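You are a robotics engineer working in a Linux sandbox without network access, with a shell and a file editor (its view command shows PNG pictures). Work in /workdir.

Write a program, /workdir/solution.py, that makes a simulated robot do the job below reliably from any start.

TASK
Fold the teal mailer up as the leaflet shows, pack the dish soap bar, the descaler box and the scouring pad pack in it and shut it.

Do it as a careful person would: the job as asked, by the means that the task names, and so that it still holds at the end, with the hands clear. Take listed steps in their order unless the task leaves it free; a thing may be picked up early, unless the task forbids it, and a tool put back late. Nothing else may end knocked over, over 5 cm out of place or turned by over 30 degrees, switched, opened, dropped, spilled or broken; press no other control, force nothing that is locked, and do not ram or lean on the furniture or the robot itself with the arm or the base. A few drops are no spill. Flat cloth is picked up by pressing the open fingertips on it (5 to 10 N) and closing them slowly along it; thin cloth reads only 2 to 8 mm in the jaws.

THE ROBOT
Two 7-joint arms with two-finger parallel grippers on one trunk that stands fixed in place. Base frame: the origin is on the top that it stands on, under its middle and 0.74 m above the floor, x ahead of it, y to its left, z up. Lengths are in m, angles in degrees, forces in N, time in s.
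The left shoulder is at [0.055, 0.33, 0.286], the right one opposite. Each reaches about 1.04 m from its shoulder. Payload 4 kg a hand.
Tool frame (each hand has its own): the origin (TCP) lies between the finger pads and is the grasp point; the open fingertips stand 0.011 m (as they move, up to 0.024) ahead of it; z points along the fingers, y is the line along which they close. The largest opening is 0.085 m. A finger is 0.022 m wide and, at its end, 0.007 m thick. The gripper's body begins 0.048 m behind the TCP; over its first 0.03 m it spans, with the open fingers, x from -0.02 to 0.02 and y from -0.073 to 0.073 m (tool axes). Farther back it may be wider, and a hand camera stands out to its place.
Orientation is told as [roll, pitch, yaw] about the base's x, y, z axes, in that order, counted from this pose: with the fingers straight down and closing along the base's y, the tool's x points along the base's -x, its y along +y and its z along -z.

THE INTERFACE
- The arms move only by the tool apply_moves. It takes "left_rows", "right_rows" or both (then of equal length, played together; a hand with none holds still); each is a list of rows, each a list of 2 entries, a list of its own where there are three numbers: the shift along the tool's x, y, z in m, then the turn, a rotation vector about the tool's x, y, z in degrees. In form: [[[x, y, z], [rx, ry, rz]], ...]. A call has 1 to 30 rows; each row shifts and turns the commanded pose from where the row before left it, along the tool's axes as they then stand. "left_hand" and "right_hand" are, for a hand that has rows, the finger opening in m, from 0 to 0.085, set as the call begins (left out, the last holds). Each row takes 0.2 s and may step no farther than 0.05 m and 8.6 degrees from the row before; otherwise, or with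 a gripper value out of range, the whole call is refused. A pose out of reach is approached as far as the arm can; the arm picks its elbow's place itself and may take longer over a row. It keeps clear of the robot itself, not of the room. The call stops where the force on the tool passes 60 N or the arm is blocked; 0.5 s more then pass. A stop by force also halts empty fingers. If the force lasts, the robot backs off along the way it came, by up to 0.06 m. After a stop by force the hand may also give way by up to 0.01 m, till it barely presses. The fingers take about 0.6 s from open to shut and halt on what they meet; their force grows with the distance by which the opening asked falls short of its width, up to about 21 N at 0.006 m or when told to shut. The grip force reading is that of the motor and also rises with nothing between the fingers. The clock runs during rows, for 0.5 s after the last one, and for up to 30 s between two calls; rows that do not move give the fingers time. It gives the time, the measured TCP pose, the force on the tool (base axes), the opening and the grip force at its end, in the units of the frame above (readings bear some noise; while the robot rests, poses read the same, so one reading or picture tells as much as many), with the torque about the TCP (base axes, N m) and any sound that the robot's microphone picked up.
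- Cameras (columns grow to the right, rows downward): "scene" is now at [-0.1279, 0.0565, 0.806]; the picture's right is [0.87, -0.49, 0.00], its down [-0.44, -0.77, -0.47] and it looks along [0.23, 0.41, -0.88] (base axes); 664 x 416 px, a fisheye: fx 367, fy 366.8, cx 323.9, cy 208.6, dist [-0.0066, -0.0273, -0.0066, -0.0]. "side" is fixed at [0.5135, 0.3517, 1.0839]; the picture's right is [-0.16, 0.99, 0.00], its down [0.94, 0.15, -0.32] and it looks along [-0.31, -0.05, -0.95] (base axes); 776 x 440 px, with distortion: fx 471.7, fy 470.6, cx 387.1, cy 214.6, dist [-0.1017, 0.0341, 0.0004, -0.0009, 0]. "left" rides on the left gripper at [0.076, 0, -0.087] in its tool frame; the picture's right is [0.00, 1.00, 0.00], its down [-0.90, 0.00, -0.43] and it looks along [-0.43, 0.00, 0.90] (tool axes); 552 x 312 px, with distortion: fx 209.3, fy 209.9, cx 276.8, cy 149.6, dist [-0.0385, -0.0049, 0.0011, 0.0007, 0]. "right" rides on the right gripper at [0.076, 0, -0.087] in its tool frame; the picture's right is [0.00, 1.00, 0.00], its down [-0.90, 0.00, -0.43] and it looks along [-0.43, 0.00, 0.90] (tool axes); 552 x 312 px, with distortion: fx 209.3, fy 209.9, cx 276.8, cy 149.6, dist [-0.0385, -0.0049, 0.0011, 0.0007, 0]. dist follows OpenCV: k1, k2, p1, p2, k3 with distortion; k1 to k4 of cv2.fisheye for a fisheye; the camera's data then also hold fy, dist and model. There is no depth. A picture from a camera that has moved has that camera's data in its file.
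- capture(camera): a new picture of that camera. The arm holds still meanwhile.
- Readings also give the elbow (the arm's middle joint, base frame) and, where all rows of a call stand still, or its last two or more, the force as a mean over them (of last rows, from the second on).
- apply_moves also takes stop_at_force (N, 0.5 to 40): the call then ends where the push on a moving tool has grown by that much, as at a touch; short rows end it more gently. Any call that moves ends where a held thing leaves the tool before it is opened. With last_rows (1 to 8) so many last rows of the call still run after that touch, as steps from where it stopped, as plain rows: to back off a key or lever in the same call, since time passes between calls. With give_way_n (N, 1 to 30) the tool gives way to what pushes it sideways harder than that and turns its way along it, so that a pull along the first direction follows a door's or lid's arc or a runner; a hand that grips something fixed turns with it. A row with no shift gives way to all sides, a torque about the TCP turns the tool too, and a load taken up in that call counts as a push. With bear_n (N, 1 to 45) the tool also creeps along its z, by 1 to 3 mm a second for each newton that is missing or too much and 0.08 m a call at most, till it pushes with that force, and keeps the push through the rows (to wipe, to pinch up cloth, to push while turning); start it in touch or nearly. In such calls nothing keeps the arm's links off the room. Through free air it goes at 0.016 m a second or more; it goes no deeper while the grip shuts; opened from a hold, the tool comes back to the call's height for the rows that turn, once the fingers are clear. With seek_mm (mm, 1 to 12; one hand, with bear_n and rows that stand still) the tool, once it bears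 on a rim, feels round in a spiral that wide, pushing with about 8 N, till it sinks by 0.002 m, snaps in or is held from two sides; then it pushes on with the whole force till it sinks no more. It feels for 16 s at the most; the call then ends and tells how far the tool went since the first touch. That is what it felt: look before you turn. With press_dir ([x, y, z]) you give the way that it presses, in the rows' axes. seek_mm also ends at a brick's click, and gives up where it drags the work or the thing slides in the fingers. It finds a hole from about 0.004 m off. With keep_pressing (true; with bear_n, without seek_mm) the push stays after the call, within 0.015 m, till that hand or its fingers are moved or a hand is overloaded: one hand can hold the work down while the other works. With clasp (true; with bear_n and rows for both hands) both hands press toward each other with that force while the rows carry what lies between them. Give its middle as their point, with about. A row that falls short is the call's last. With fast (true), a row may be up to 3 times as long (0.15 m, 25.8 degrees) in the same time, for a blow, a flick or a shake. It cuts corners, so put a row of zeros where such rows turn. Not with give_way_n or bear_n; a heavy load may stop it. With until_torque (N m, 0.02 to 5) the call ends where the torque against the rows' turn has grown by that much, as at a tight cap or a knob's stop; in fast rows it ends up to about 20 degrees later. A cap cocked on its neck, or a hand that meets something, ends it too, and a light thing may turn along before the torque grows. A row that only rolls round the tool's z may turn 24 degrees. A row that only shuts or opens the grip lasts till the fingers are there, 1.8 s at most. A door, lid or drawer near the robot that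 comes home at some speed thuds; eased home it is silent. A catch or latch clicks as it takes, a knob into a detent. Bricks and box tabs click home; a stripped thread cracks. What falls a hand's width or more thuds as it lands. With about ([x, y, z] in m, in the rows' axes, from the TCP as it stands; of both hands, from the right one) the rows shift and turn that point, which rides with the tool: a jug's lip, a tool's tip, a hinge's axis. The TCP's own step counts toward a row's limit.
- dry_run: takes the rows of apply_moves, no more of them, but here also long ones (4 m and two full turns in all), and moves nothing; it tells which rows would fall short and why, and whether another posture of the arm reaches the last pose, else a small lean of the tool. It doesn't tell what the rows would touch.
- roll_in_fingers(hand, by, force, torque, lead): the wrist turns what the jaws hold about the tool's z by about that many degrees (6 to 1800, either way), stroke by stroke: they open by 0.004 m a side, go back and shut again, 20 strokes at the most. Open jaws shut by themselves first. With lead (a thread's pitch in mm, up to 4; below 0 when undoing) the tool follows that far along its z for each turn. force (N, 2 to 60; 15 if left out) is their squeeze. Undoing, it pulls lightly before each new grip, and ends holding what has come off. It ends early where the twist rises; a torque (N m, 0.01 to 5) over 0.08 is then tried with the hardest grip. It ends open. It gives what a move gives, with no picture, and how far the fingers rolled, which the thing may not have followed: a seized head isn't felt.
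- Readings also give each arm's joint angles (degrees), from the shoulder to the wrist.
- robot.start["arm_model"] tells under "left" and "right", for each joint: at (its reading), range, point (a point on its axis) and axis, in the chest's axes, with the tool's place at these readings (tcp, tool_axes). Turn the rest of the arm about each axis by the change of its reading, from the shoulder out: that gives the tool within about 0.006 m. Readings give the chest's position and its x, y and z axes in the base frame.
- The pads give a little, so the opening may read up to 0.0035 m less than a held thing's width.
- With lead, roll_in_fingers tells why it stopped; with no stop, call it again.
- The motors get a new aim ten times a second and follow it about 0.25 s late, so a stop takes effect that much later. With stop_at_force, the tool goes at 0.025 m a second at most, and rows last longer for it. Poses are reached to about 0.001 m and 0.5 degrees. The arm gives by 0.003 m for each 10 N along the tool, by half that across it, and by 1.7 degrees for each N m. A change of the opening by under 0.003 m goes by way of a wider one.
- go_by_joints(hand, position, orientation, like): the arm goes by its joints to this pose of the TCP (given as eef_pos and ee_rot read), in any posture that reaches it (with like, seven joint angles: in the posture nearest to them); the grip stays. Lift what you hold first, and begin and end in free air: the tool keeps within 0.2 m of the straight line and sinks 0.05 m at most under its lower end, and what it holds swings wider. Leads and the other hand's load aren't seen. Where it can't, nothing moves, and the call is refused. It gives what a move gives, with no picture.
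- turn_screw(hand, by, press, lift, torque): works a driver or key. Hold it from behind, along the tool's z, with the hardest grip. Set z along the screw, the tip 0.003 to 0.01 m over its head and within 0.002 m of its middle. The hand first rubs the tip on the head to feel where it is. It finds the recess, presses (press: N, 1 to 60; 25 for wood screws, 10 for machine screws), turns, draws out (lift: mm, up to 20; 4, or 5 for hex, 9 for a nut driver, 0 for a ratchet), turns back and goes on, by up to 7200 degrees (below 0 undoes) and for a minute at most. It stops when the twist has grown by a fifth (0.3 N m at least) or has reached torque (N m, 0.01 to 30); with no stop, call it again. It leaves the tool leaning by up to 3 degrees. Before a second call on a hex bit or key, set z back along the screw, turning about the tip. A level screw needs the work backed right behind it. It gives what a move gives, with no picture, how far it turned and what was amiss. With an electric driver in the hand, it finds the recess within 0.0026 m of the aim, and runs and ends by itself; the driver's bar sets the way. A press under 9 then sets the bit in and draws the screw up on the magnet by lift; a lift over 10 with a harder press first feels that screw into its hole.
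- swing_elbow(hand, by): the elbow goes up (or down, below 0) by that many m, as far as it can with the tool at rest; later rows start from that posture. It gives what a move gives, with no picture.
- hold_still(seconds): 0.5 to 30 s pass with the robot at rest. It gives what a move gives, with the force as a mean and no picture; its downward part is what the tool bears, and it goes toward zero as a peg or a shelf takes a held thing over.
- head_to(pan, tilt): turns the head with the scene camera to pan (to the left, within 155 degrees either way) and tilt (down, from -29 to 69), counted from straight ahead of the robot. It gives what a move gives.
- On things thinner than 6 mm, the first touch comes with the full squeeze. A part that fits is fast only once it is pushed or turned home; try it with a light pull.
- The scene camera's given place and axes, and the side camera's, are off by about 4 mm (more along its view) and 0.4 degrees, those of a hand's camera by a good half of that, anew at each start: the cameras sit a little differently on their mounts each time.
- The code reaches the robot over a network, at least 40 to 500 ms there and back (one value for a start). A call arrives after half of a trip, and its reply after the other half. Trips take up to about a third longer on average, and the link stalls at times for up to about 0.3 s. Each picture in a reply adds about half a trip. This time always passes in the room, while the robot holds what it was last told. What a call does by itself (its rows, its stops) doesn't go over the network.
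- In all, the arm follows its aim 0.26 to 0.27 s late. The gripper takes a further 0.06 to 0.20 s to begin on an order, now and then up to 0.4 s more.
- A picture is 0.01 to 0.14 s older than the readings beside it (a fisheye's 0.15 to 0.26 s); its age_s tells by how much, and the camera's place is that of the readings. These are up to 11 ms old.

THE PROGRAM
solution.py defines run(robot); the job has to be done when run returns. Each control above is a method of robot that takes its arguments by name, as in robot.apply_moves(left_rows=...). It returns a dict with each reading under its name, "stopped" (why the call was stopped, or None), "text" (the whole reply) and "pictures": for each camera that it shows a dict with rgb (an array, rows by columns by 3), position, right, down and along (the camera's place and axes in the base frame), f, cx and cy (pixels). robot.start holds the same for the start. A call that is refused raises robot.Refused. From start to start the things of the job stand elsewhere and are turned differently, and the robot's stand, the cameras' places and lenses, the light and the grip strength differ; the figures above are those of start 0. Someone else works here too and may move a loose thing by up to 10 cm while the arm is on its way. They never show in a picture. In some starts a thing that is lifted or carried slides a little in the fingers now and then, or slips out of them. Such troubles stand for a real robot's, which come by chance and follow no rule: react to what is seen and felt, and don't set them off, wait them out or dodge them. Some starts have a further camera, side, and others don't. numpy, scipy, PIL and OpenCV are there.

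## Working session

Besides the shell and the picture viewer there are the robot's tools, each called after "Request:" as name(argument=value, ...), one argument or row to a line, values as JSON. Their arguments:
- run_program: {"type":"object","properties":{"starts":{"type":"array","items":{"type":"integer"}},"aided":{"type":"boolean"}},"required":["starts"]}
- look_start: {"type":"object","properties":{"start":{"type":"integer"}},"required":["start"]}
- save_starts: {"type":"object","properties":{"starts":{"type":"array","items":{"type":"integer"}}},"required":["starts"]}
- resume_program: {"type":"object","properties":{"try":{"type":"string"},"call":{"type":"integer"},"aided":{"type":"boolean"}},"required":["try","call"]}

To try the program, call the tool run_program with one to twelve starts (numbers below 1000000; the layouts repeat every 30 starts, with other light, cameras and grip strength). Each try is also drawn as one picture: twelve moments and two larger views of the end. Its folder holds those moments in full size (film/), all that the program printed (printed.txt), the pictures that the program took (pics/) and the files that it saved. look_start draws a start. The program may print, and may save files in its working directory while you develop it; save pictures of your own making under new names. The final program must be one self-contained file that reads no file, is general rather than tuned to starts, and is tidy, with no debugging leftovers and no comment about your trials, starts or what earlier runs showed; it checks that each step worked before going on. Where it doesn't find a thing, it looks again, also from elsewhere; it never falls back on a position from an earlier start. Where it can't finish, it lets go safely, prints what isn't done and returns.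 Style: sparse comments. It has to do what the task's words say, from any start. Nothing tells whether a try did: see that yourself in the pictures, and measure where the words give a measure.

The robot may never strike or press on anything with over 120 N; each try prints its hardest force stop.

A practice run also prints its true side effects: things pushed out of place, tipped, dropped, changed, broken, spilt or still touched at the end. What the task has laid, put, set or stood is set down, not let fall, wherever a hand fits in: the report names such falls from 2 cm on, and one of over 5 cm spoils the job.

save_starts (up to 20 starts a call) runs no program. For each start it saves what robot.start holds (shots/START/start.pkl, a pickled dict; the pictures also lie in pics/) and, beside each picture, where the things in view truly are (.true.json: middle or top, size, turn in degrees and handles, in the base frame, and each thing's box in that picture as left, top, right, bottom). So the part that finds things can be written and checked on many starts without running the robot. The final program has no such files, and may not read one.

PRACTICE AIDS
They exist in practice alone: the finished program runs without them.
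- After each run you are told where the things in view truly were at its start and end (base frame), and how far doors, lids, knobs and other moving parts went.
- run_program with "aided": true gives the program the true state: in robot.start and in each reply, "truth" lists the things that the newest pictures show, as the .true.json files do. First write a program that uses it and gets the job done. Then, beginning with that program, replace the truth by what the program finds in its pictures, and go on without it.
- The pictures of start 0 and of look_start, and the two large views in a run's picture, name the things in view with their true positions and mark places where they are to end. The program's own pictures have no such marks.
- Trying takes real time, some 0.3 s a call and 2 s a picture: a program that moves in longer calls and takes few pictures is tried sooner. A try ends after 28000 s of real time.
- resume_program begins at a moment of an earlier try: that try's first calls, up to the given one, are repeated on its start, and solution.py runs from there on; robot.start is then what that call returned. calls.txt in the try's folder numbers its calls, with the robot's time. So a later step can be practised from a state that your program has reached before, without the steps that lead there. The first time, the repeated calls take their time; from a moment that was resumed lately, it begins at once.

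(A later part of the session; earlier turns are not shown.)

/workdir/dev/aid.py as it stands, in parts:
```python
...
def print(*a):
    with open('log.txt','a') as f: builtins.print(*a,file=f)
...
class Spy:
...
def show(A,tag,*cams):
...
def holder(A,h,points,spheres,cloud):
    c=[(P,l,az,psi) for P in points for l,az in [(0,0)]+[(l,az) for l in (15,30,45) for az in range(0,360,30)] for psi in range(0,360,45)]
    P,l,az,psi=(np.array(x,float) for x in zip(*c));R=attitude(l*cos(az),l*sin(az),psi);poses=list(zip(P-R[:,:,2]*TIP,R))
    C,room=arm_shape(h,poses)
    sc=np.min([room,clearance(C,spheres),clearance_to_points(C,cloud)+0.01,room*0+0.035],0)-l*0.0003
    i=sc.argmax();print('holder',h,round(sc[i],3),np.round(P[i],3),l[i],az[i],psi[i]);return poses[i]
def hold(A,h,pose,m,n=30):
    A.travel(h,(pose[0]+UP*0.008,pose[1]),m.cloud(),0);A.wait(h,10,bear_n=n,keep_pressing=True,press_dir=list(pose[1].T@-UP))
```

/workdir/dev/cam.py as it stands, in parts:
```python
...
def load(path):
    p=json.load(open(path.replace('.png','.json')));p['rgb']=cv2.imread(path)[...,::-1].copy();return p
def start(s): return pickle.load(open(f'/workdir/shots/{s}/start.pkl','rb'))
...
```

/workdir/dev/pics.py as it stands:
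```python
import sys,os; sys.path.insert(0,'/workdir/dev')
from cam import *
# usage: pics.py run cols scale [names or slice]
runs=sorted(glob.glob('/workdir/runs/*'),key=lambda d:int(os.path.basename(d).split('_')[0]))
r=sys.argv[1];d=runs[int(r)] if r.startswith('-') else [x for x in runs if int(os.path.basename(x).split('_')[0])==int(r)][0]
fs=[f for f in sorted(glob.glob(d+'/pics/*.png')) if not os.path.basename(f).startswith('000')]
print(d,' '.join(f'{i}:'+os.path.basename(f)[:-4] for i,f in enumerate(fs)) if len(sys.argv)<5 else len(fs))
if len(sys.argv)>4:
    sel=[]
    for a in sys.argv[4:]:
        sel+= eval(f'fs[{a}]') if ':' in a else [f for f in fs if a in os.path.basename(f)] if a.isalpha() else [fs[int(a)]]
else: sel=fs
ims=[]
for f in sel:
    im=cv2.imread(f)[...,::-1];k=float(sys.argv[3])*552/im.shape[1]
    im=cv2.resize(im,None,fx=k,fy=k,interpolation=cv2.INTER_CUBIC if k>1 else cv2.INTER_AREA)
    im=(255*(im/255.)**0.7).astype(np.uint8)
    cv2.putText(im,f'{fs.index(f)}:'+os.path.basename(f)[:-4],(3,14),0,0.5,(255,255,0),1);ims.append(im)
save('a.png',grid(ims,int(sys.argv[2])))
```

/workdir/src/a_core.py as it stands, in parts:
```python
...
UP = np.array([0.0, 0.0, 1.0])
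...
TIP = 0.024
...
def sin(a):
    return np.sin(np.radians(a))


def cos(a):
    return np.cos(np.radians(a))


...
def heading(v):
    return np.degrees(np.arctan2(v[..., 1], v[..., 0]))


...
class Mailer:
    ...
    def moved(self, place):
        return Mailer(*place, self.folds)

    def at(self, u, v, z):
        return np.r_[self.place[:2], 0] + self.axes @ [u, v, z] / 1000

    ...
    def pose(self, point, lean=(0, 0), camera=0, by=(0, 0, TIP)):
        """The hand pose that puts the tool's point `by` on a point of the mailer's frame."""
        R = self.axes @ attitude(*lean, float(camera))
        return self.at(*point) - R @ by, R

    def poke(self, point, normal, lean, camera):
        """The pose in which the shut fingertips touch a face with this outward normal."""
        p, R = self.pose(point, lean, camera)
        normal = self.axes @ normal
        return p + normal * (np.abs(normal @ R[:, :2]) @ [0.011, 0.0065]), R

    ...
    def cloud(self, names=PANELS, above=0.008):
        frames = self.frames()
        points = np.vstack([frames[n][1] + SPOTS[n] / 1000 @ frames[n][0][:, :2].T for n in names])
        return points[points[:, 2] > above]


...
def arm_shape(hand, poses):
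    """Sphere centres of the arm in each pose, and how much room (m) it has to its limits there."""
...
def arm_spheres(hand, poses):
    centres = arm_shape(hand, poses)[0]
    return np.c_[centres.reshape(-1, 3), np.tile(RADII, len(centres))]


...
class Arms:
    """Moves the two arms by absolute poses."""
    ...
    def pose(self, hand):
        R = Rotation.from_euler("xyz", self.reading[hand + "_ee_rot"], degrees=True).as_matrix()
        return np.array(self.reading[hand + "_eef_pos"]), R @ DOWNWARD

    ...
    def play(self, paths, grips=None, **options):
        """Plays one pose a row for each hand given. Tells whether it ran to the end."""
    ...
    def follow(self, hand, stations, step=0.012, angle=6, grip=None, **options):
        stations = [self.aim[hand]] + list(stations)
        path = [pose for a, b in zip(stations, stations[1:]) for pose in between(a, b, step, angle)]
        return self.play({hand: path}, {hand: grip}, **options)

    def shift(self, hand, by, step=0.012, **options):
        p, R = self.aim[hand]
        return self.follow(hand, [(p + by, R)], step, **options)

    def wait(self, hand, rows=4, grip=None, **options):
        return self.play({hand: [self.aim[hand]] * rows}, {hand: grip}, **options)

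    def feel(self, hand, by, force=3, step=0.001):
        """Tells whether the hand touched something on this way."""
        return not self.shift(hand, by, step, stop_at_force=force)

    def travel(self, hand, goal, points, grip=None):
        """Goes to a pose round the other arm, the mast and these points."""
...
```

```bash
cd /workdir && cat dev/lib0.py dev/cam.py; dev/log; python3 dev/pics.py -1 2 1.2
```

```text
import numpy as np, cv2, time, pickle
from scipy.spatial.transform import Rotation as Rot
R0=np.diag([-1.,1.,-1.])
def rpy(e): return Rot.from_euler('xyz',e,degrees=True).as_matrix()@R0
def torpy(R): return Rot.from_matrix(R@R0).as_euler('xyz',degrees=True)
def rot(v): return Rot.from_rotvec(v,degrees=True).as_matrix()
def unit(v): v=np.asarray(v,float); return v/np.linalg.norm(v)
def frame(z,x):
    z=unit(z);x=np.asarray(x,float);x=unit(x-z*(x@z));return np.stack([x,np.cross(z,x),z],1)
def campose(at,look,up):
    "tool pose that puts the camera at `at` looking to `look`"
    a=unit(np.array(look)-np.array(at,float));C=frame(a,up)
    R=C@frame([-0.43,0,0.9],[0.9,0,0.43]).T
    return np.array(at)-R@[0.076,0,-0.087],R
class Bot:
    def __init__(s,robot):
        s.r=robot;s.last=robot.start;s.cmd={}
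        for h in('left','right'): s.sync(h)
    def pose(s,h): return np.array(s.last[h+'_eef_pos']),rpy(s.last[h+'_ee_rot'])
    def sync(s,h): s.cmd[h]=s.pose(h)
    def go(s,h,p,R=None,step=0.04,ang=8,grip=None,**kw):
        p0,Ra=s.cmd[h];R=Ra if R is None else R;p=np.array(p,float)
        rv=Rot.from_matrix(Ra.T@R).as_rotvec(degrees=True)
        n=max(1,int(np.ceil(max(np.linalg.norm(p-p0)/step,np.linalg.norm(rv)/ang))))
        rows=[[list((Ra@rot(rv*i/n)).T@(p-p0)/n),list(rv/n)] for i in range(n)]
        for i in range(0,n,30):
            a={h+'_rows':rows[i:i+30]}
            if grip is not None:a[h+'_hand']=grip
            s.last=s.r.apply_moves(**a,**kw)
            if s.last['stopped']: break
        s.cmd[h]=(p,R)
        e=np.linalg.norm(s.pose(h)[0]-p)
        if s.last['stopped'] or e>0.005:
            print('go',h,'err',round(e,3),[l[:140] for l in s.last['text'].split('\n') if 'reach' in l or 'stop' in l]);s.sync(h)
        return s.last
    def joints(s,h,p,R,like=None):
        try:
            kw={} if like is None else {'like':list(like)}
            s.last=s.r.go_by_joints(hand=h,position=list(map(float,p)),orientation=list(map(float,torpy(R))),**kw);s.sync(h);return True
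        except s.r.Refused as e:
            print('refused',h,p,e);return False
    def cap(s,c):
        s.lastcap=s.r.capture(camera=c);return s.lastcap['pictures'][c]
    def play(s,paths,grips={},**kw):
        "paths: hand -> list of (p,R), one per row"
        n=max(len(v) for v in paths.values());rows={}
        for h,v in paths.items():
            p0,Ra=s.cmd[h];rows[h]=[]
            for p,R in list(v)+[v[-1]]*(n-len(v)):
                rows[h].append([list(map(float,Ra.T@(p-p0))),list(map(float,Rot.from_matrix(Ra.T@R).as_rotvec(degrees=True)))]);p0,Ra=p,R
            s.cmd[h]=(p0,Ra)
        for i in range(0,n,30):
            a={h+'_rows':r[i:i+30] for h,r in rows.items()}
            if i==0:a.update({h+'_hand':g for h,g in grips.items()})
            s.last=s.r.apply_moves(**a,**kw)
            for l in s.last['text'].split('\n'):
                if not l.startswith(('left_','right_','time_s','chest','head','stopped in row','left joints','right joints')):print('   >>',l[:250])
            if s.last['stopped']:
                if 'stop_at_force' not in kw: print('STOP',s.last['stopped'])
                assert 'limit' not in s.last['stopped']
                for h in paths:s.sync(h)
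                break
    def show(s,tag,cam=None):
        L=s.last;t=L.get('truth')
        if cam: s.cap(cam);t=s.lastcap.get('truth')
        if isinstance(t,dict):t=t['things']
        o=''
        for x in t or []:
            if x['name']=='teal mailer':o=f"M{x['centre'][0]*1e3:.0f},{x['centre'][1]*1e3:.0f},{x['yaw']:.0f} t{x['tilt']} "+o
        o+=' '.join(sorted(''.join(w[0] for w in x['name'].split()[2:])+f"={x['now']:.0f}" for x in t or [] if 'now' in x and abs(x['now'])>1.6))
        print(tag,L['time_s'],'FL',np.round(s.Q.T@L.get('left_mean force',L['left_wrist_force']),1),'FR',np.round(s.Q.T@L.get('right_mean force',L['right_wrist_force']),1),o)
TIP=0.024
def tip(p,R): return np.asarray(p,float)-R[:,2]*TIP,R
def mailer(b):
    t=b.last['truth'];t=t['things'] if isinstance(t,dict) else t
    m=[x for x in t if x['name']=='teal mailer'][0]
    c=np.array(m['centre'][:2]+[0]);Q=b.Q=rot([0,0,m['yaw']])
    return (lambda u,v,z:c+Q@np.array([u,v,z])/1000),Q
import builtins
def print(*a): 
    with open('log.txt','a') as f: builtins.print(*a,file=f)
def touch(b,h,d=(0,0,-1),f=3,dist=0.015,step=0.001):
    p,R=b.cmd[h];n=int(dist/step)
    b.play({h:[(p+np.array(d)*step*(i+1),R) for i in range(n)]},stop_at_force=f)
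    return b.pose(h)
def still(b,h,n=3,**kw): b.play({h:[b.cmd[h]]*n},**kw)
def lean(Q,du,dv,cam):
    "hand whose wrist leans du, dv degrees towards +u, +v; camera towards cam"
    return Q@frame([-np.tan(np.radians(du)),-np.tan(np.radians(dv)),-1],cam)
def press(b,h,n):
    R=b.cmd[h][1];touch(b,h,dist=0.025);b.play({h:[b.cmd[h]]*6},bear_n=n,keep_pressing=True,press_dir=list(R.T@[0,0,-1.]));b.sync(h)
import numpy as np, cv2, json, pickle, glob
def project(p, P):
    P=np.asarray(P,float)-np.asarray(p['position'])
    x=P@np.asarray(p['right']);y=P@np.asarray(p['down']);z=P@np.asarray(p['along'])
    d=p.get('dist',[0]*5)
    if p.get('model')=='fisheye':
        r=np.hypot(x,y)+1e-12; th=np.arctan2(r,z); t2=th*th
        td=th*(1+d[0]*t2+d[1]*t2**2+d[2]*t2**3+d[3]*t2**4)
        a=x/r*td;b=y/r*td; ok=th<1.35
    else:
        zz=np.maximum(z,1e-6);a=x/zz;b=y/zz;r2=a*a+b*b; ok=(z>0.01)&(r2<4)
        k=1+d[0]*r2+d[1]*r2**2+d[4]*r2**3
        a,b=a*k+2*d[2]*a*b+d[3]*(r2+2*a*a), b*k+d[2]*(r2+2*b*b)+2*d[3]*a*b
    u=p['f']*a+p['cx'];v=p.get('fy',p['f'])*b+p['cy']
    return np.stack([np.where(ok,u,-1e4),np.where(ok,v,-1e4)],-1)
def ortho(p,x0,x1,y0,y1,res,z=0,org=(0,0),yaw=0):
    xs=np.arange(x0,x1,res);ys=np.arange(y0,y1,res)
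    X,Y=np.meshgrid(xs,ys,indexing='ij')
    c,s=np.cos(np.radians(yaw)),np.sin(np.radians(yaw))
    uv=project(p,np.stack([org[0]+c*X-s*Y,org[1]+s*X+c*Y,np.full_like(X,z)],-1)).astype(np.float32)
    return cv2.remap(np.ascontiguousarray(p['rgb']),uv[...,0],uv[...,1],cv2.INTER_CUBIC)
def load(path):
    p=json.load(open(path.replace('.png','.json')));p['rgb']=cv2.imread(path)[...,::-1].copy();return p
def start(s): return pickle.load(open(f'/workdir/shots/{s}/start.pkl','rb'))
def truth(s):
    T={}
    for f in glob.glob(f'/workdir/shots/{s}/pics/*.true.json'):
        for t in json.load(open(f))['things']: T[t['name']]=t
    return T
def save(n,im): cv2.imwrite('/workdir/v/'+n,np.ascontiguousarray(im[...,::-1]) if im.ndim==3 else im)
def grid(ims,n):
    h=max(i.shape[0] for i in ims);w=max(i.shape[1] for i in ims)
    ims=[np.pad(i,((0,h-i.shape[0]),(0,w-i.shape[1]),(0,0))) for i in ims]
    while len(ims)%n: ims.append(np.zeros_like(ims[0]))
    return np.vstack([np.hstack(ims[i:i+n]) for i in range(0,len(ims),n)])
/workdir/runs/023_start20 137 417.7 s apply_moves
start #2 t396 L0.1,-1.4,29.7 R0.8,-0.1,0.9 M259,-118,-91 fr=86 ba=78 li=18 tu=-14 fe-=-6 t-=2
[0.035 0.043 0.043 0.031 0.022 0.046 0.079]
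[0.027 0.043 0.045 0.041 0.076 0.091 0.087]
holder right 0.01 [ 0.243 -0.148  0.003] 0.0 0.0 225.0
held #6 t405 L-0.1,-0.2,0.1 R0.3,-1.4,24.4 M259,-116,-90 fr=85 ba=77 li=18 fe+=-6 t-=0
ear 50 #8 t413 L0.4,3.2,2.0 R0.8,-1.8,31.3 M259,-116,-90 ba=84 be-=43
ear 90 #9 t415 L-2.2,0.3,-0.6 R0.3,-1.8,31.9 M259,-116,-90 ba=86 be-=81 w-=45
ear 120 #10 t416 L-2.6,0.0,-1.5 R0.5,-1.6,32.2 M259,-116,-90 be-=113 w-=100
/workdir/runs/023_start20 0:170_side 1:171_side 2:172_scene 3:176_side
```

View /workdir/start0/pics/000_side.png

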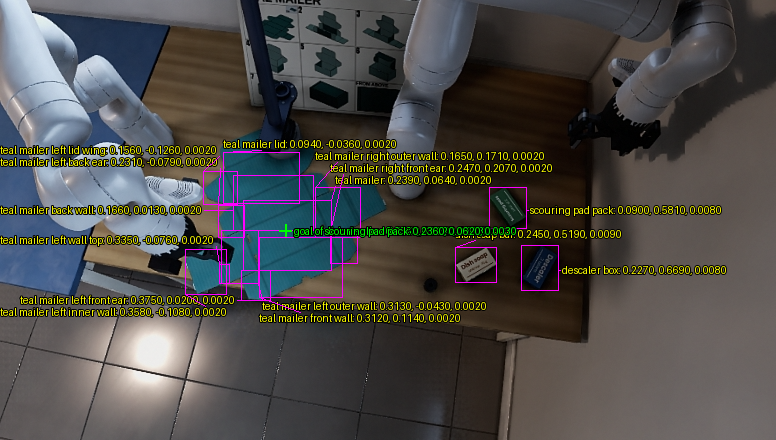

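View /workdir/v/a.png

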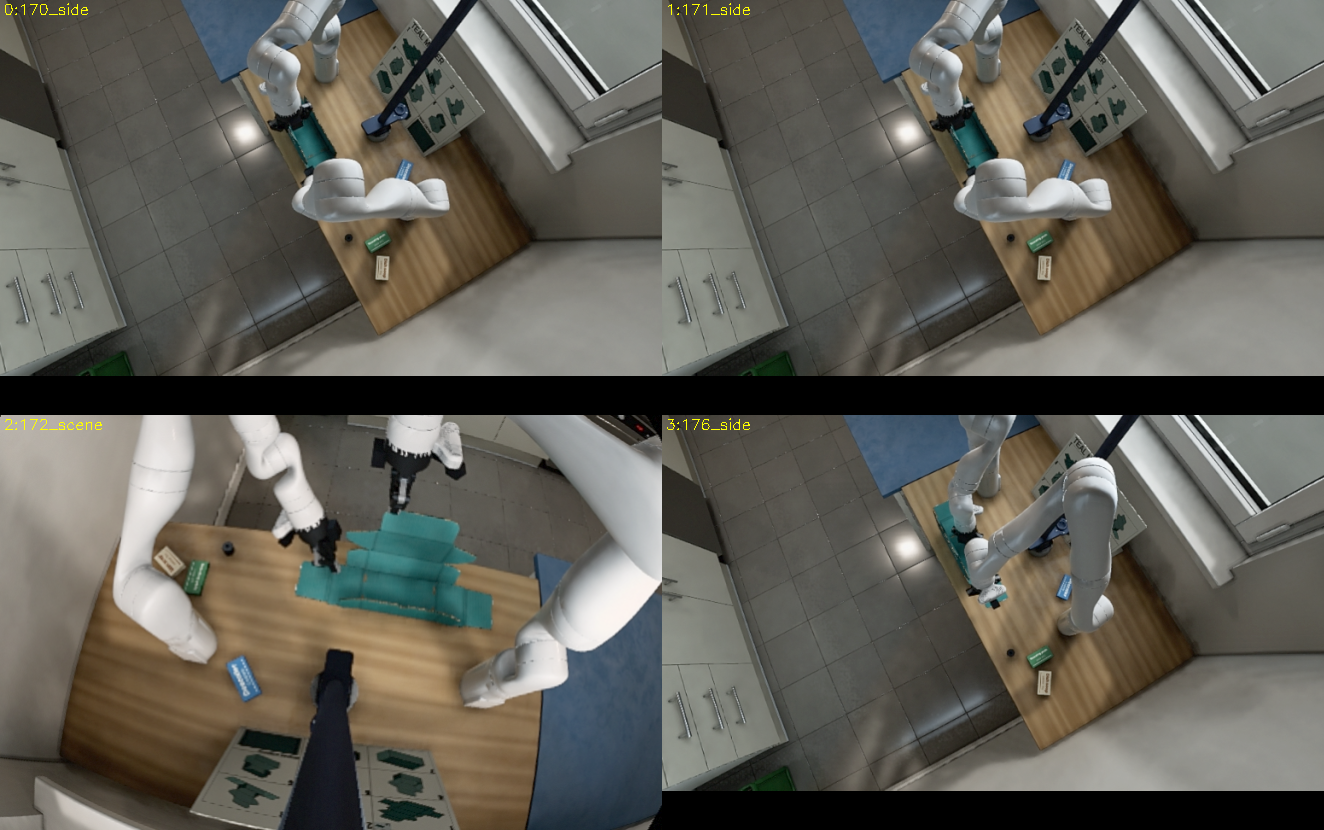

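```bash
cd /workdir && cat dev/lay.py && python3 dev/lay.py; ls v | head -50; tail -15 runs/023_start20/calls.txt | cut -c1-100; ls runs/023_start20 runs/023_start20/film
```

```text
import sys;sys.path.insert(0,'/workdir/dev')
from cam import *
H=[(0,-125),(90,-125),(90,-122),(113,-121),(136.6,-107),(136.6,-56),(93,-55),(166,-53.5),(173,-49),(245,-46.5),(245,46.5),(173,49),(166,53.5),(93,55),(136.6,56),(136.6,107),(113,121),(90,122),(82,128),(120,143),(144,172),(144,198),(120,218),(82,225),(80,292),(0,292)]
OUT=np.array(H+[(-u,v) for u,v in H[::-1]])/1000
def R2(a): a=np.radians(a);return np.array([[np.cos(a),-np.sin(a)],[np.sin(a),np.cos(a)]])
K=215
px=lambda P:np.int32(np.round(np.stack([(np.asarray(P)[...,1]+0.68)*K,(np.asarray(P)[...,0]+0.22)*K],-1)))
DIAG=(4,8,9,10,14,16)
def draw(s,poses=()):
    T=truth(s);im=np.full((205,300,3),255,np.uint8);im[0]=im[:,0]=0
    n=np.array(T['union nut']['centre'][:2]) if 'union nut' in T else None
    if n is not None:
        d=np.array([1,-1])/2**.5 if s in DIAG else np.array([1,0.]);e=n+0.075*d;t=np.array([-d[1],d[0]])
        cv2.line(im,px(e-2*t),px(e+0.33*t),(150,100,0));cv2.line(im,px(e+0.33*t+d),px(e+0.33*t-d),(255,0,0));cv2.circle(im,px(n),3,(0,0,0),-1)
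    m=T['teal mailer'];cv2.fillPoly(im,[px(OUT@R2(m['yaw']).T+m['centre'][:2])],(120,200,200))
    for p in poses: cv2.polylines(im,[px(OUT@R2(p[2]).T+p[:2])],True,(255,0,255))
    for c in((0,0),(.06,.33),(.06,-.33)):cv2.circle(im,px(c),int(.048*K),(90,90,90),1)
    for k,c in(('dish soap bar',(220,160,0)),('descaler box',(0,0,255)),('scouring pad pack',(0,140,0))):
        if k in T:
            t=T[k];cv2.fillPoly(im,[px(np.array([[1,1],[1,-1],[-1,-1],[-1,1]])*t['size'][:2]/2@R2(t['yaw']).T+t['centre'][:2])],c)
    cv2.putText(im,str(s),(3,14),0,0.5,(0,0,0));return im
if __name__=='__main__': save('a.png',grid([draw(s) for s in range(30)],5))
a.png
123 373.8 s apply_moves
124 374.9 s apply_moves
125 395.5 s hold_still
126 395.6 s capture
127 395.7 s capture
128 395.9 s capture
129 397.9 s apply_moves
130 402.8 s apply_moves
131 405.4 s apply_moves
132 405.5 s capture
133 410.2 s apply_moves
134 412.6 s apply_moves
135 414.7 s apply_moves
136 416.1 s apply_moves
137 417.7 s apply_moves
runs/023_start20:
calls.txt
film
film.png
log.txt
pics
printed.txt
solution.py

runs/023_start20/film:
00_395s.png
01_395s.png
02_396s.png
03_396s.png
04_396s.png
05_396s.png
06_418s.png
07_418s.png
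08_418s.png
09_418s.png
10_418s.png
11_418s.png
```

View /workdir/v/a.png

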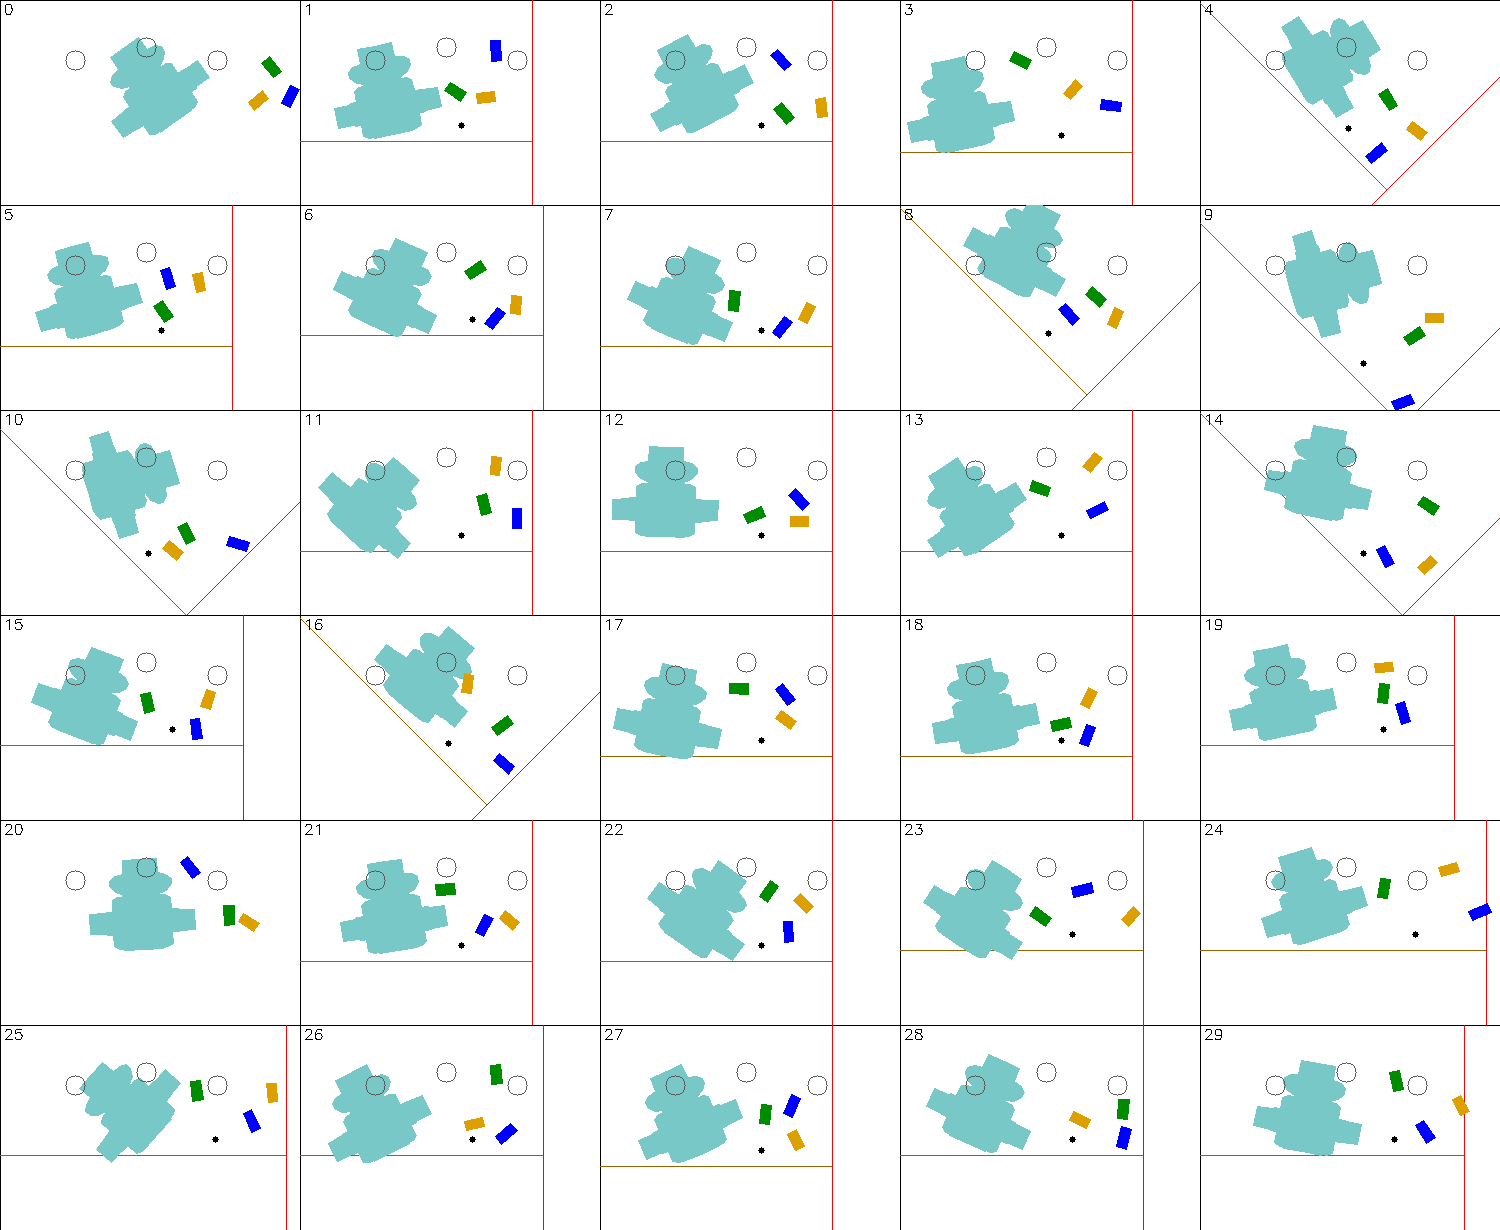

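```bash
cd /workdir
cat >> dev/aid.py <<'E'
def slide(A,h,m,place,u=35,cam=180):
    A.travel(h,m.pose((u,-55,85),(0,0),cam),m.cloud(),0.04);A.follow(h,[m.pose((u,-52.5,26),(0,0),cam)]);A.wait(h,4,0)
    d=np.array(place)-m.place;n=int(max(abs(d[2])/5,12))
    A.play({h:[m.moved(m.place+d*t).pose((u,-52.5,26),(0,0),cam) for t in np.arange(1,n+1)/n]});A.wait(h,3,0.03);A.shift(h,UP*0.07,0.03)
    return m.moved(place)
E
cat > dev/e11.py <<'E'
def earpose(m,su,sv,be,r=37,z=28):
    wall=m.folds['back' if sv>0 else 'front'];wall=np.interp(be,[0,40,90,150],[wall,88,88,75])
    n=np.array([su*sin(be),sv*cos(be),0]);az=np.interp(be,[0,60],[12,0])
    return m.poke(np.array([su*(90+r*cos(be)),sv*(52.5+z*cos(wall)/sin(wall)-r*sin(be)),z])+1.5*n,n,(58*su*cos(az),58*sv*sin(az)),270)
def ear(A,h,m,su,sv,top=130):
    E=lambda *a:earpose(m,su,sv,*a)
    A.travel(h,E(-30,45),m.cloud(),0)
    for a0,a1 in((-20,50),(50,90),(90,top)):
        A.follow(h,[E(a) for a in range(a0,a1+1,10)],0.02,8);show(A,f'ear {a1}')
    A.wait(h,10);show(A,'dwell');A.shift(h,m.axes@[su*0.07,0,0.02]);return show(A,'rel','scene',h)
def run(robot):
    A=Arms(Spy(robot));m=show(A,'start','scene')
    A.travel('left',m.pose((-300,30,100),(0,0),180),m.cloud())
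    m=slide(A,'right',m,(0.32,-0.06,-90));m=show(A,'moved','scene')
    S=arm_spheres('left',[earpose(m,-1,sv,a) for sv in(1,-1) for a in range(-30,131,40)]+[m.pose((-60,0,60),(0,0),270)])
    for sv in (1,-1):print(np.round(arm_shape('left',[earpose(m,-1,sv,a) for a in range(-30,131,40)])[1],3))
    hold(A,'right',holder(A,'right',[m.at(u,v,3) for u in(50,70) for v in(-15,0,15)],S,m.cloud()),m,35);m=show(A,'held','scene')
    m=ear(A,'left',m,-1,1);m=ear(A,'left',m,-1,-1)
E
dev/mk e11
```

```text
(no output)
```

Request:
resume_program(
  try="020_start20",
  call=126,
  aided=true,
)

```text
start 20: the program crashed; ended at 444 s after 21 calls; force stops 0; side effects: sink parcel is still touched; picture: runs/024_start20/film.png
truly, at the start (base frame, m): teal mailer middle [0.253, -0.019, 0.002], turned 93.0 degrees; dish soap bar middle [0.254, 0.475, 0.009], turned 57.0 degrees; teal mailer inside top [0.249, -0.02, 0.003], turned 93.0 degrees; descaler box middle [-0.003, 0.202, 0.008], turned 38.0 degrees; scouring pad pack middle [0.221, 0.384, 0.008], turned -179.0 degrees; teal mailer front wall middle [0.342, -0.015, 0.002], turned to -0.0 degrees (shut 90.0, open 0.0); teal mailer right front ear middle [0.335, 0.098, 0.002], turned to -0.0 degrees (shut 90.0, open 0.0); teal mailer left front ear middle [0.346, -0.128, 0.002], turned to -0.0 degrees (shut 90.0, open 0.0); teal mailer right outer wall middle [0.247, 0.11, 0.002], turned to -0.0 degrees (shut 90.0, open 0.0); teal mailer right wall top middle [0.245, 0.15, 0.002], turned to 0.0 degrees (shut 90.0, open 0.0); teal mailer left outer wall middle [0.26, -0.149, 0.002], turned to -0.0 degrees (shut 90.0, open 0.0); teal mailer back wall middle [0.164, -0.024, 0.002], turned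 to -0.0 degrees (shut 90.0, open 0.0); teal mailer right inner wall middle [0.243, 0.189, 0.002], turned to 0.0 degrees (shut 90.0, open 0.0); teal mailer right back ear middle [0.16, 0.089, 0.002], turned to 0.0 degrees (shut 90.0, open 0.0); teal mailer left wall top middle [0.262, -0.189, 0.002], turned to 0.0 degrees (shut 90.0, open 0.0); teal mailer left back ear middle [0.171, -0.137, 0.002], turned to 0.0 degrees (shut 90.0, open 0.0)
truly, at the end (base frame, m): teal mailer middle [0.319, -0.045, 0.002], turned -90.0 degrees; dish soap bar middle [0.254, 0.475, 0.009], turned 57.0 degrees; teal mailer inside top [0.323, -0.045, 0.003], turned -90.0 degrees; descaler box middle [-0.003, 0.202, 0.008], turned 38.0 degrees; scouring pad pack middle [0.221, 0.384, 0.008], turned -179.0 degrees; teal mailer right outer wall middle [0.319, -0.175, 0.002], turned to 0.1 degrees (shut 90.0, open 0.0); teal mailer right front ear middle [0.262, -0.158, 0.036], turned to -5.5 degrees (shut 90.0, open 0.0); teal mailer right back ear middle [0.384, -0.158, 0.034], turned to -1.2 degrees (shut 90.0, open 0.0); teal mailer front wall middle [0.264, -0.045, 0.038], turned to 85.7 degrees (shut 90.0, open 0.0); teal mailer right wall top middle [0.319, -0.215, 0.002], turned to 0.4 degrees (shut 90.0, open 0.0); teal mailer back wall middle [0.384, -0.045, 0.036], turned to 71.0 degrees (shut 90.0, open 0.0); teal mailer right lid wing middle [0.397, -0.154, 0.121], turned to 0.9 degrees (shut 90.0, open 0.0); teal mailer right inner wall middle [0.319, -0.254, 0.002], turned to -0.1 degrees (shut 90.0, open 0.0); teal mailer left front ear middle [0.262, 0.068, 0.036], turned to -5.5 degrees (shut 90.0, open 0.0); teal mailer lid middle [0.397, -0.045, 0.122], turned to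 16.9 degrees (shut 90.0, open 0.0); teal mailer left inner wall middle [0.319, 0.164, 0.002], turned to -0.0 degrees (shut 90.0, open 0.0)
truly, parts that move: teal mailer front wall turns from 90 (shut) to 0 (open) degrees: -0 at the start, -0 to 90.3 on the way, 85.7 at the end; teal mailer right front ear turns from 90 (shut) to 0 (open) degrees: -0 at the start, -5.5 to -0 on the way, -5.5 at the end; teal mailer left front ear turns from 90 (shut) to 0 (open) degrees: -0 at the start, -5.5 to -0 on the way, -5.5 at the end; teal mailer right outer wall turns from 90 (shut) to 0 (open) degrees: -0 at the start, -0 to 0.1 on the way, 0.1 at the end; teal mailer right wall top turns from 90 (shut) to 0 (open) degrees: 0 at the start, 0 to 0.5 on the way, 0.4 at the end; teal mailer left outer wall turns from 90 (shut) to 0 (open) degrees: -0 at the start, -0.2 to -0 on the way, 0 at the end; teal mailer back wall turns from 90 (shut) to 0 (open) degrees: -0 at the start, -0 to 81.5 on the way, 71 at the end; teal mailer right inner wall turns from 90 (shut) to 0 (open) degrees: 0 at the start, -0.1 to 0 on the way, -0.1 at the end
Traceback (most recent call last):
  File "solution.py", line 395, in run
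    m=ear(A,'left',m,-1,1);m=ear(A,'left',m,-1,-1)
                             ~~~^^^^^^^^^^^^^^^^^^
  File "solution.py", line 384, in ear
    A.travel(h,E(-30,45),m.cloud(),0)
    ~~~~~~~~^^^^^^^^^^^^^^^^^^^^^^^^^
  File "solution.py", line 328, in travel
    if not self.play({hand: path[:-1] + landing}, {hand: grip}):
           ~~~~~~~~~^^^^^^^^^^^^^^^^^^^^^^^^^^^^^^^^^^^^^^^^^^^
  File "solution.py", line 267, in play
    raise Trouble(f"the {hand} arm fell short of its aim")
<run_path>.Trouble: the left arm fell short of its aim
```

```bash
cd /workdir && dev/log; python3 dev/pics.py -1 2 1.2 -4:
```

```text
/workdir/runs/024_start20 147 443.4 s apply_moves
start #1 t396 L0.1,-1.4,29.7 R0.8,-0.1,0.9 M259,-118,-91 fr=86 ba=78 li=18 tu=-14 fe-=-6 t-=2
moved #9 t416 L-0.3,-1.4,0.3 R-0.2,0.4,0.1 M319,-45,-90 fr=86 ba=73 li=17 fe+=-6 fe-=-6 t-=0
[0.024 0.024 0.024 0.024 0.024]
[-0.104 -0.072 -0.012  0.01   0.006]
holder right 0.025 [ 0.319 -0.115  0.003] 15.0 270.0 180.0
held #12 t423 L0.1,0.1,0.0 R2.6,-2.9,26.4 M319,-45,-90 fr=86 ba=73 fe+=-6 fe-=-6
ear 50 #14 t431 L-0.7,1.5,-1.4 R2.9,-2.9,35.3 M319,-45,-90 ba=82 be-=49
ear 90 #15 t433 L-1.6,1.7,0.0 R3.2,-4.4,36.0 M319,-45,-90 be-=85
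ear 130 #16 t434 L-0.6,-0.5,0.1 R2.6,-3.5,35.6 M319,-45,-90 ba=76 be-=126
dwell #17 t437 L-1.0,-0.5,0.8 R3.0,-3.6,35.7 M319,-45,-90 
rel #20 t439 L0.4,0.4,-0.8 R3.3,-3.5,35.3 M319,-45,-90 fr=86 ba=71 fe+=-6 fe-=-6 be-=69
   >> left hand out of reach, approached as far as the arm can: row 4 (row 4: joint 4 at its end (1 is at the shoulder); short by 0.02 m and 0.0 degrees)
/workdir/runs/024_start20 6
```

```bash
cd /workdir && tail -8 runs/024_start20/calls.txt | cut -c1-40; cat > dev/e12.py <<'E'
def earpose(m,su,sv,be,r=37,z=28):
    wall=m.folds['back' if sv>0 else 'front'];wall=np.interp(be,[0,40,90,150],[wall,88,88,75])
    n=np.array([su*sin(be),sv*cos(be),0])
    return m.poke(np.array([su*(90+r*cos(be)),sv*(52.5+z*cos(wall)/sin(wall)-r*sin(be)),z])+1.5*n,n,15*n[:2],heading(n)+180)
def ear(A,h,m,su,sv,top=130):
    E=lambda *a:earpose(m,su,sv,*a)
    print(np.round(arm_shape(h,[E(a) for a in range(-30,131,40)])[1],3))
    A.travel(h,E(-25,40),m.cloud(),0)
    for a0,a1 in((-20,50),(50,90),(90,top)):
        A.follow(h,[E(a) for a in range(a0,a1+1,10)],0.02,8);show(A,f'ear {a1}')
    A.wait(h,10);show(A,'dwell');A.shift(h,m.axes@[su*0.07,0,0.02]);return show(A,'rel','scene',h)
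def side(A,h,m,s):
    d=0
    def F(w,z,l=0):
        p,R=m.pose((s*w,-8,z),(s*l,0),90-90*s,(-0.011,0,TIP));return p+d,R
    up=[(242,0),(241.5,2),(240.5,6),(239,12),(235,23),(229,36),(221,49),(211,61),(199,72),(185,82),(170,91),(152,99),(130,105)]
    print(np.round(arm_shape(h,[F(*q) for q in up[::3]+[(95,62)]])[1],3))
    A.travel(h,F(250,8),m.cloud(),0);A.feel(h,-UP*0.01);A.feel(h,m.axes@[-s*0.012,0,0],4);show(A,'edge')
    d=A.aim[h][0]-F(243,0)[0];print(np.round(d*1000,1))
    A.play({h:[F(*q) for q in up[:7]]});show(A,'mid','side')
    A.play({h:[F(*q) for q in up[7:]]});show(A,'up','side');d=0
    A.follow(h,[F(116,58,8)]);show(A,'down','side');A.follow(h,[F(95,58,8)],0.005);A.wait(h,10);show(A,'in','side',h)
    A.follow(h,[F(170,58,8)]);return show(A,'rel','side',h)
def run(robot):
    A=Arms(Spy(robot));m=show(A,'start','scene')
    m=ear(A,'left',m,-1,-1);m=side(A,'left',m,-1)
E
dev/mk e12
```

```text
140 431.3 s apply_moves
141 432.9 s apply_moves
142 434.5 s apply_moves
143 437.1 s apply_moves
144 439.2 s apply_moves
145 439.3 s capture
146 439.4 s capture
147 443.4 s apply_moves
```

Request:
resume_program(
  try="024_start20",
  call=146,
  aided=true,
)

```text
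start 20: the program crashed; ended at 469 s after 12 calls; force stops 0; side effects: sink parcel is still touched; picture: runs/025_start20/film.png
truly, at the start (base frame, m): teal mailer middle [0.253, -0.019, 0.002], turned 93.0 degrees; dish soap bar middle [0.254, 0.475, 0.009], turned 57.0 degrees; teal mailer inside top [0.249, -0.02, 0.003], turned 93.0 degrees; descaler box middle [-0.003, 0.202, 0.008], turned 38.0 degrees; scouring pad pack middle [0.221, 0.384, 0.008], turned -179.0 degrees; teal mailer front wall middle [0.342, -0.015, 0.002], turned to -0.0 degrees (shut 90.0, open 0.0); teal mailer right front ear middle [0.335, 0.098, 0.002], turned to -0.0 degrees (shut 90.0, open 0.0); teal mailer left front ear middle [0.346, -0.128, 0.002], turned to -0.0 degrees (shut 90.0, open 0.0); teal mailer right outer wall middle [0.247, 0.11, 0.002], turned to -0.0 degrees (shut 90.0, open 0.0); teal mailer right wall top middle [0.245, 0.15, 0.002], turned to 0.0 degrees (shut 90.0, open 0.0); teal mailer left outer wall middle [0.26, -0.149, 0.002], turned to -0.0 degrees (shut 90.0, open 0.0); teal mailer back wall middle [0.164, -0.024, 0.002], turned to -0.0 degrees (shut 90.0, open 0.0); teal mailer right inner wall middle [0.243, 0.189, 0.002], turned to 0.0 degrees (shut 90.0, open 0.0); teal mailer right back ear middle [0.16, 0.089, 0.002], turned to 0.0 degrees (shut 90.0, open 0.0); teal mailer left wall top middle [0.262, -0.189, 0.002], turned to 0.0 degrees (shut 90.0, open 0.0); teal mailer left back ear middle [0.171, -0.137, 0.002], turned to 0.0 degrees (shut 90.0, open 0.0)
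truly, at the end (base frame, m): teal mailer middle [0.32, -0.045, 0.002], turned -90.0 degrees; dish soap bar middle [0.254, 0.475, 0.009], turned 57.0 degrees; teal mailer inside top [0.324, -0.045, 0.003], turned -90.0 degrees; descaler box middle [-0.003, 0.202, 0.008], turned 38.0 degrees; scouring pad pack middle [0.221, 0.384, 0.008], turned -179.0 degrees; teal mailer right outer wall middle [0.32, -0.175, 0.002], turned to 0.1 degrees (shut 90.0, open 0.0); teal mailer right front ear middle [0.257, -0.158, 0.035], turned to -5.5 degrees (shut 90.0, open 0.0); teal mailer right back ear middle [0.384, -0.158, 0.034], turned to -1.1 degrees (shut 90.0, open 0.0); teal mailer left inner wall middle [0.321, 0.164, 0.002], turned to -0.0 degrees (shut 90.0, open 0.0); teal mailer right wall top middle [0.32, -0.215, 0.002], turned to 0.4 degrees (shut 90.0, open 0.0); teal mailer front wall middle [0.259, -0.045, 0.037], turned to 76.0 degrees (shut 90.0, open 0.0); teal mailer back wall middle [0.384, -0.045, 0.036], turned to 71.0 degrees (shut 90.0, open 0.0); teal mailer left wall top middle [0.32, 0.125, 0.002], turned to 0.5 degrees (shut 90.0, open 0.0); union nut middle [0.31, 0.32, 0.013], turned 92.0 degrees; teal mailer right lid wing middle [0.397, -0.154, 0.121], turned to 0.9 degrees (shut 90.0, open 0.0); teal mailer right inner wall middle [0.32, -0.254, 0.002], turned to -0.1 degrees (shut 90.0, open 0.0)
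truly, parts that move: teal mailer front wall turns from 90 (shut) to 0 (open) degrees: -0 at the start, -0 to 93.5 on the way, 76 at the end; teal mailer right front ear turns from 90 (shut) to 0 (open) degrees: -0 at the start, -5.5 to -0 on the way, -5.5 at the end; teal mailer left front ear turns from 90 (shut) to 0 (open) degrees: -0 at the start, -5.5 to 131.6 on the way, 73 at the end; teal mailer right outer wall turns from 90 (shut) to 0 (open) degrees: -0 at the start, -0 to 0.1 on the way, 0.1 at the end; teal mailer right wall top turns from 90 (shut) to 0 (open) degrees: 0 at the start, 0 to 0.5 on the way, 0.4 at the end; teal mailer left outer wall turns from 90 (shut) to 0 (open) degrees: -0 at the start, -0.2 to -0 on the way, -0 at the end; teal mailer back wall turns from 90 (shut) to 0 (open) degrees: -0 at the start, -0 to 81.5 on the way, 71 at the end; teal mailer right inner wall turns from 90 (shut) to 0 (open) degrees: 0 at the start, -0.1 to 0 on the way, -0.1 at the end
Traceback (most recent call last):
  File "solution.py", line 403, in run
    m=ear(A,'left',m,-1,-1);m=side(A,'left',m,-1)
                              ~~~~^^^^^^^^^^^^^^^
  File "solution.py", line 395, in side
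    A.travel(h,F(250,8),m.cloud(),0);A.feel(h,-UP*0.01);A.feel(h,m.axes@[-s*0.012,0,0],4);show(A,'edge')
    ~~~~~~~~^^^^^^^^^^^^^^^^^^^^^^^^
  File "solution.py", line 328, in travel
    if not self.play({hand: path[:-1] + landing}, {hand: grip}):
           ~~~~~~~~~^^^^^^^^^^^^^^^^^^^^^^^^^^^^^^^^^^^^^^^^^^^
  File "solution.py", line 267, in play
    raise Trouble(f"the {hand} arm fell short of its aim")
<run_path>.Trouble: the left arm fell short of its aim
```

```bash
cd /workdir && dev/log; python3 dev/pics.py -1 2 1.2 -4:
```

```text
/workdir/runs/025_start20 158 469.4 s apply_moves
start #1 t439 L-0.3,0.6,-0.3 R3.6,-3.6,35.5 M319,-45,-90 fr=86 ba=71 fe+=-6 fe-=-6 be-=69
[0.068 0.018 0.014 0.067 0.103]
ear 50 #4 t452 L-1.1,0.2,-0.8 R4.1,-3.8,36.1 M320,-45,-90 fr=94 fe-=47
ear 90 #5 t454 L-1.2,-1.1,1.0 R3.1,-4.1,35.9 M320,-45,-90 fr=91 fe-=90
ear 130 #6 t456 L-0.3,0.5,-0.1 R3.0,-2.8,35.1 M320,-45,-90 fr=81 fe-=132
dwell #7 t459 L-0.9,0.5,0.1 R3.4,-3.3,35.6 M320,-45,-90 
rel #10 t461 L-0.5,-1.0,0.2 R2.7,-2.5,34.9 M320,-45,-90 fr=76 ba=71 fe+=-6 fe-=73 be-=69
[0.039 0.042 0.06  0.089 0.13  0.133]
   >> left hand out of reach, approached as far as the arm can: row 1 (row 1: joint 6, 7 at its end (1 is at the shoulder); short by 0.004 m and 8.0 degrees
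/workdir/runs/025_start20 4
```

```bash
cd /workdir && python3 -c "
import sys;sys.path.insert(0,'dev')
from cam import *
s=start(20);m=s['arm_model']['left']
for k in m:print(k,np.round(m[k],3).tolist())
print(np.round(s['arm_model']['right']['range'],1).tolist())
for i in range(30):
    s=start(i);print(i,np.round(s['left_joint angles']).astype(int).tolist(),np.round(s['left_eef_pos'],2).tolist(),np.round(s['right_joint angles']).astype(int).tolist(),np.round(s['right_eef_pos'],2).tolist())
"; grep '>>' runs/025_start20/log.txt; ls runs/025_start20/pics; python3 -c "
import json;print(json.load(open('/workdir/runs/025_start20/pics/000_left.json')))"
```

```text
at [-20.77, 23.07, 25.65, 77.78, -9.88, 81.35, -133.87]
range [[-175.0, 175.0], [-126.0, 126.0], [-175.0, 175.0], [2.0, 145.0], [-175.0, 175.0], [-117.0, 117.0], [-175.0, 175.0]]
point [[0.06, 0.33, -0.128], [0.058, 0.335, 0.0], [0.133, 0.37, 0.194], [0.214, 0.395, 0.386], [0.362, 0.539, 0.354], [0.434, 0.614, 0.338], [0.435, 0.614, 0.17]]
axis [[0.0, 0.0, -1.0], [-0.355, 0.935, 0.0], [0.366, 0.139, 0.92], [-0.692, 0.702, 0.17], [0.686, 0.712, -0.15], [-0.721, 0.693, 0.0], [0.0, 0.0, -1.0]]
   >> left hand out of reach, approached as far as the arm can: row 1 (row 1: joint 6, 7 at its end (1 is at the shoulder); short by 0.004 m and 8.0 degrees
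192_left.json
192_left.png
193_scene.json
193_scene.png
201_scene.json
201_scene.png
202_left.json
202_left.pngTraceback (most recent call last):
  File "<string>", line 5, in <module>
    for k in m:print(k,np.round(m[k],3).tolist())
                       ~~~~~~~~^^^^^^^^
    return _wrapfunc(a, 'round', decimals=decimals, out=out)
    return _wrapit(obj, method, *args, **kwds)
    result = getattr(arr, method)(*args, **kwds)
numpy._core._exceptions._UFuncOutputCastingError: Cannot cast ufunc 'multiply' output from dtype('float64') to dtype('bool') with casting rule 'same_kind'
Traceback (most recent call last):
  File "<string>", line 2, in <module>
    import json;print(json.load(open('/workdir/runs/025_start20/pics/000_left.json')))
                                ~~~~^^^^^^^^^^^^^^^^^^^^^^^^^^^^^^^^^^^^^^^^^^^^^^^^
FileNotFoundError: [Errno 2] No such file or directory: '/workdir/runs/025_start20/pics/000_left.json'
```

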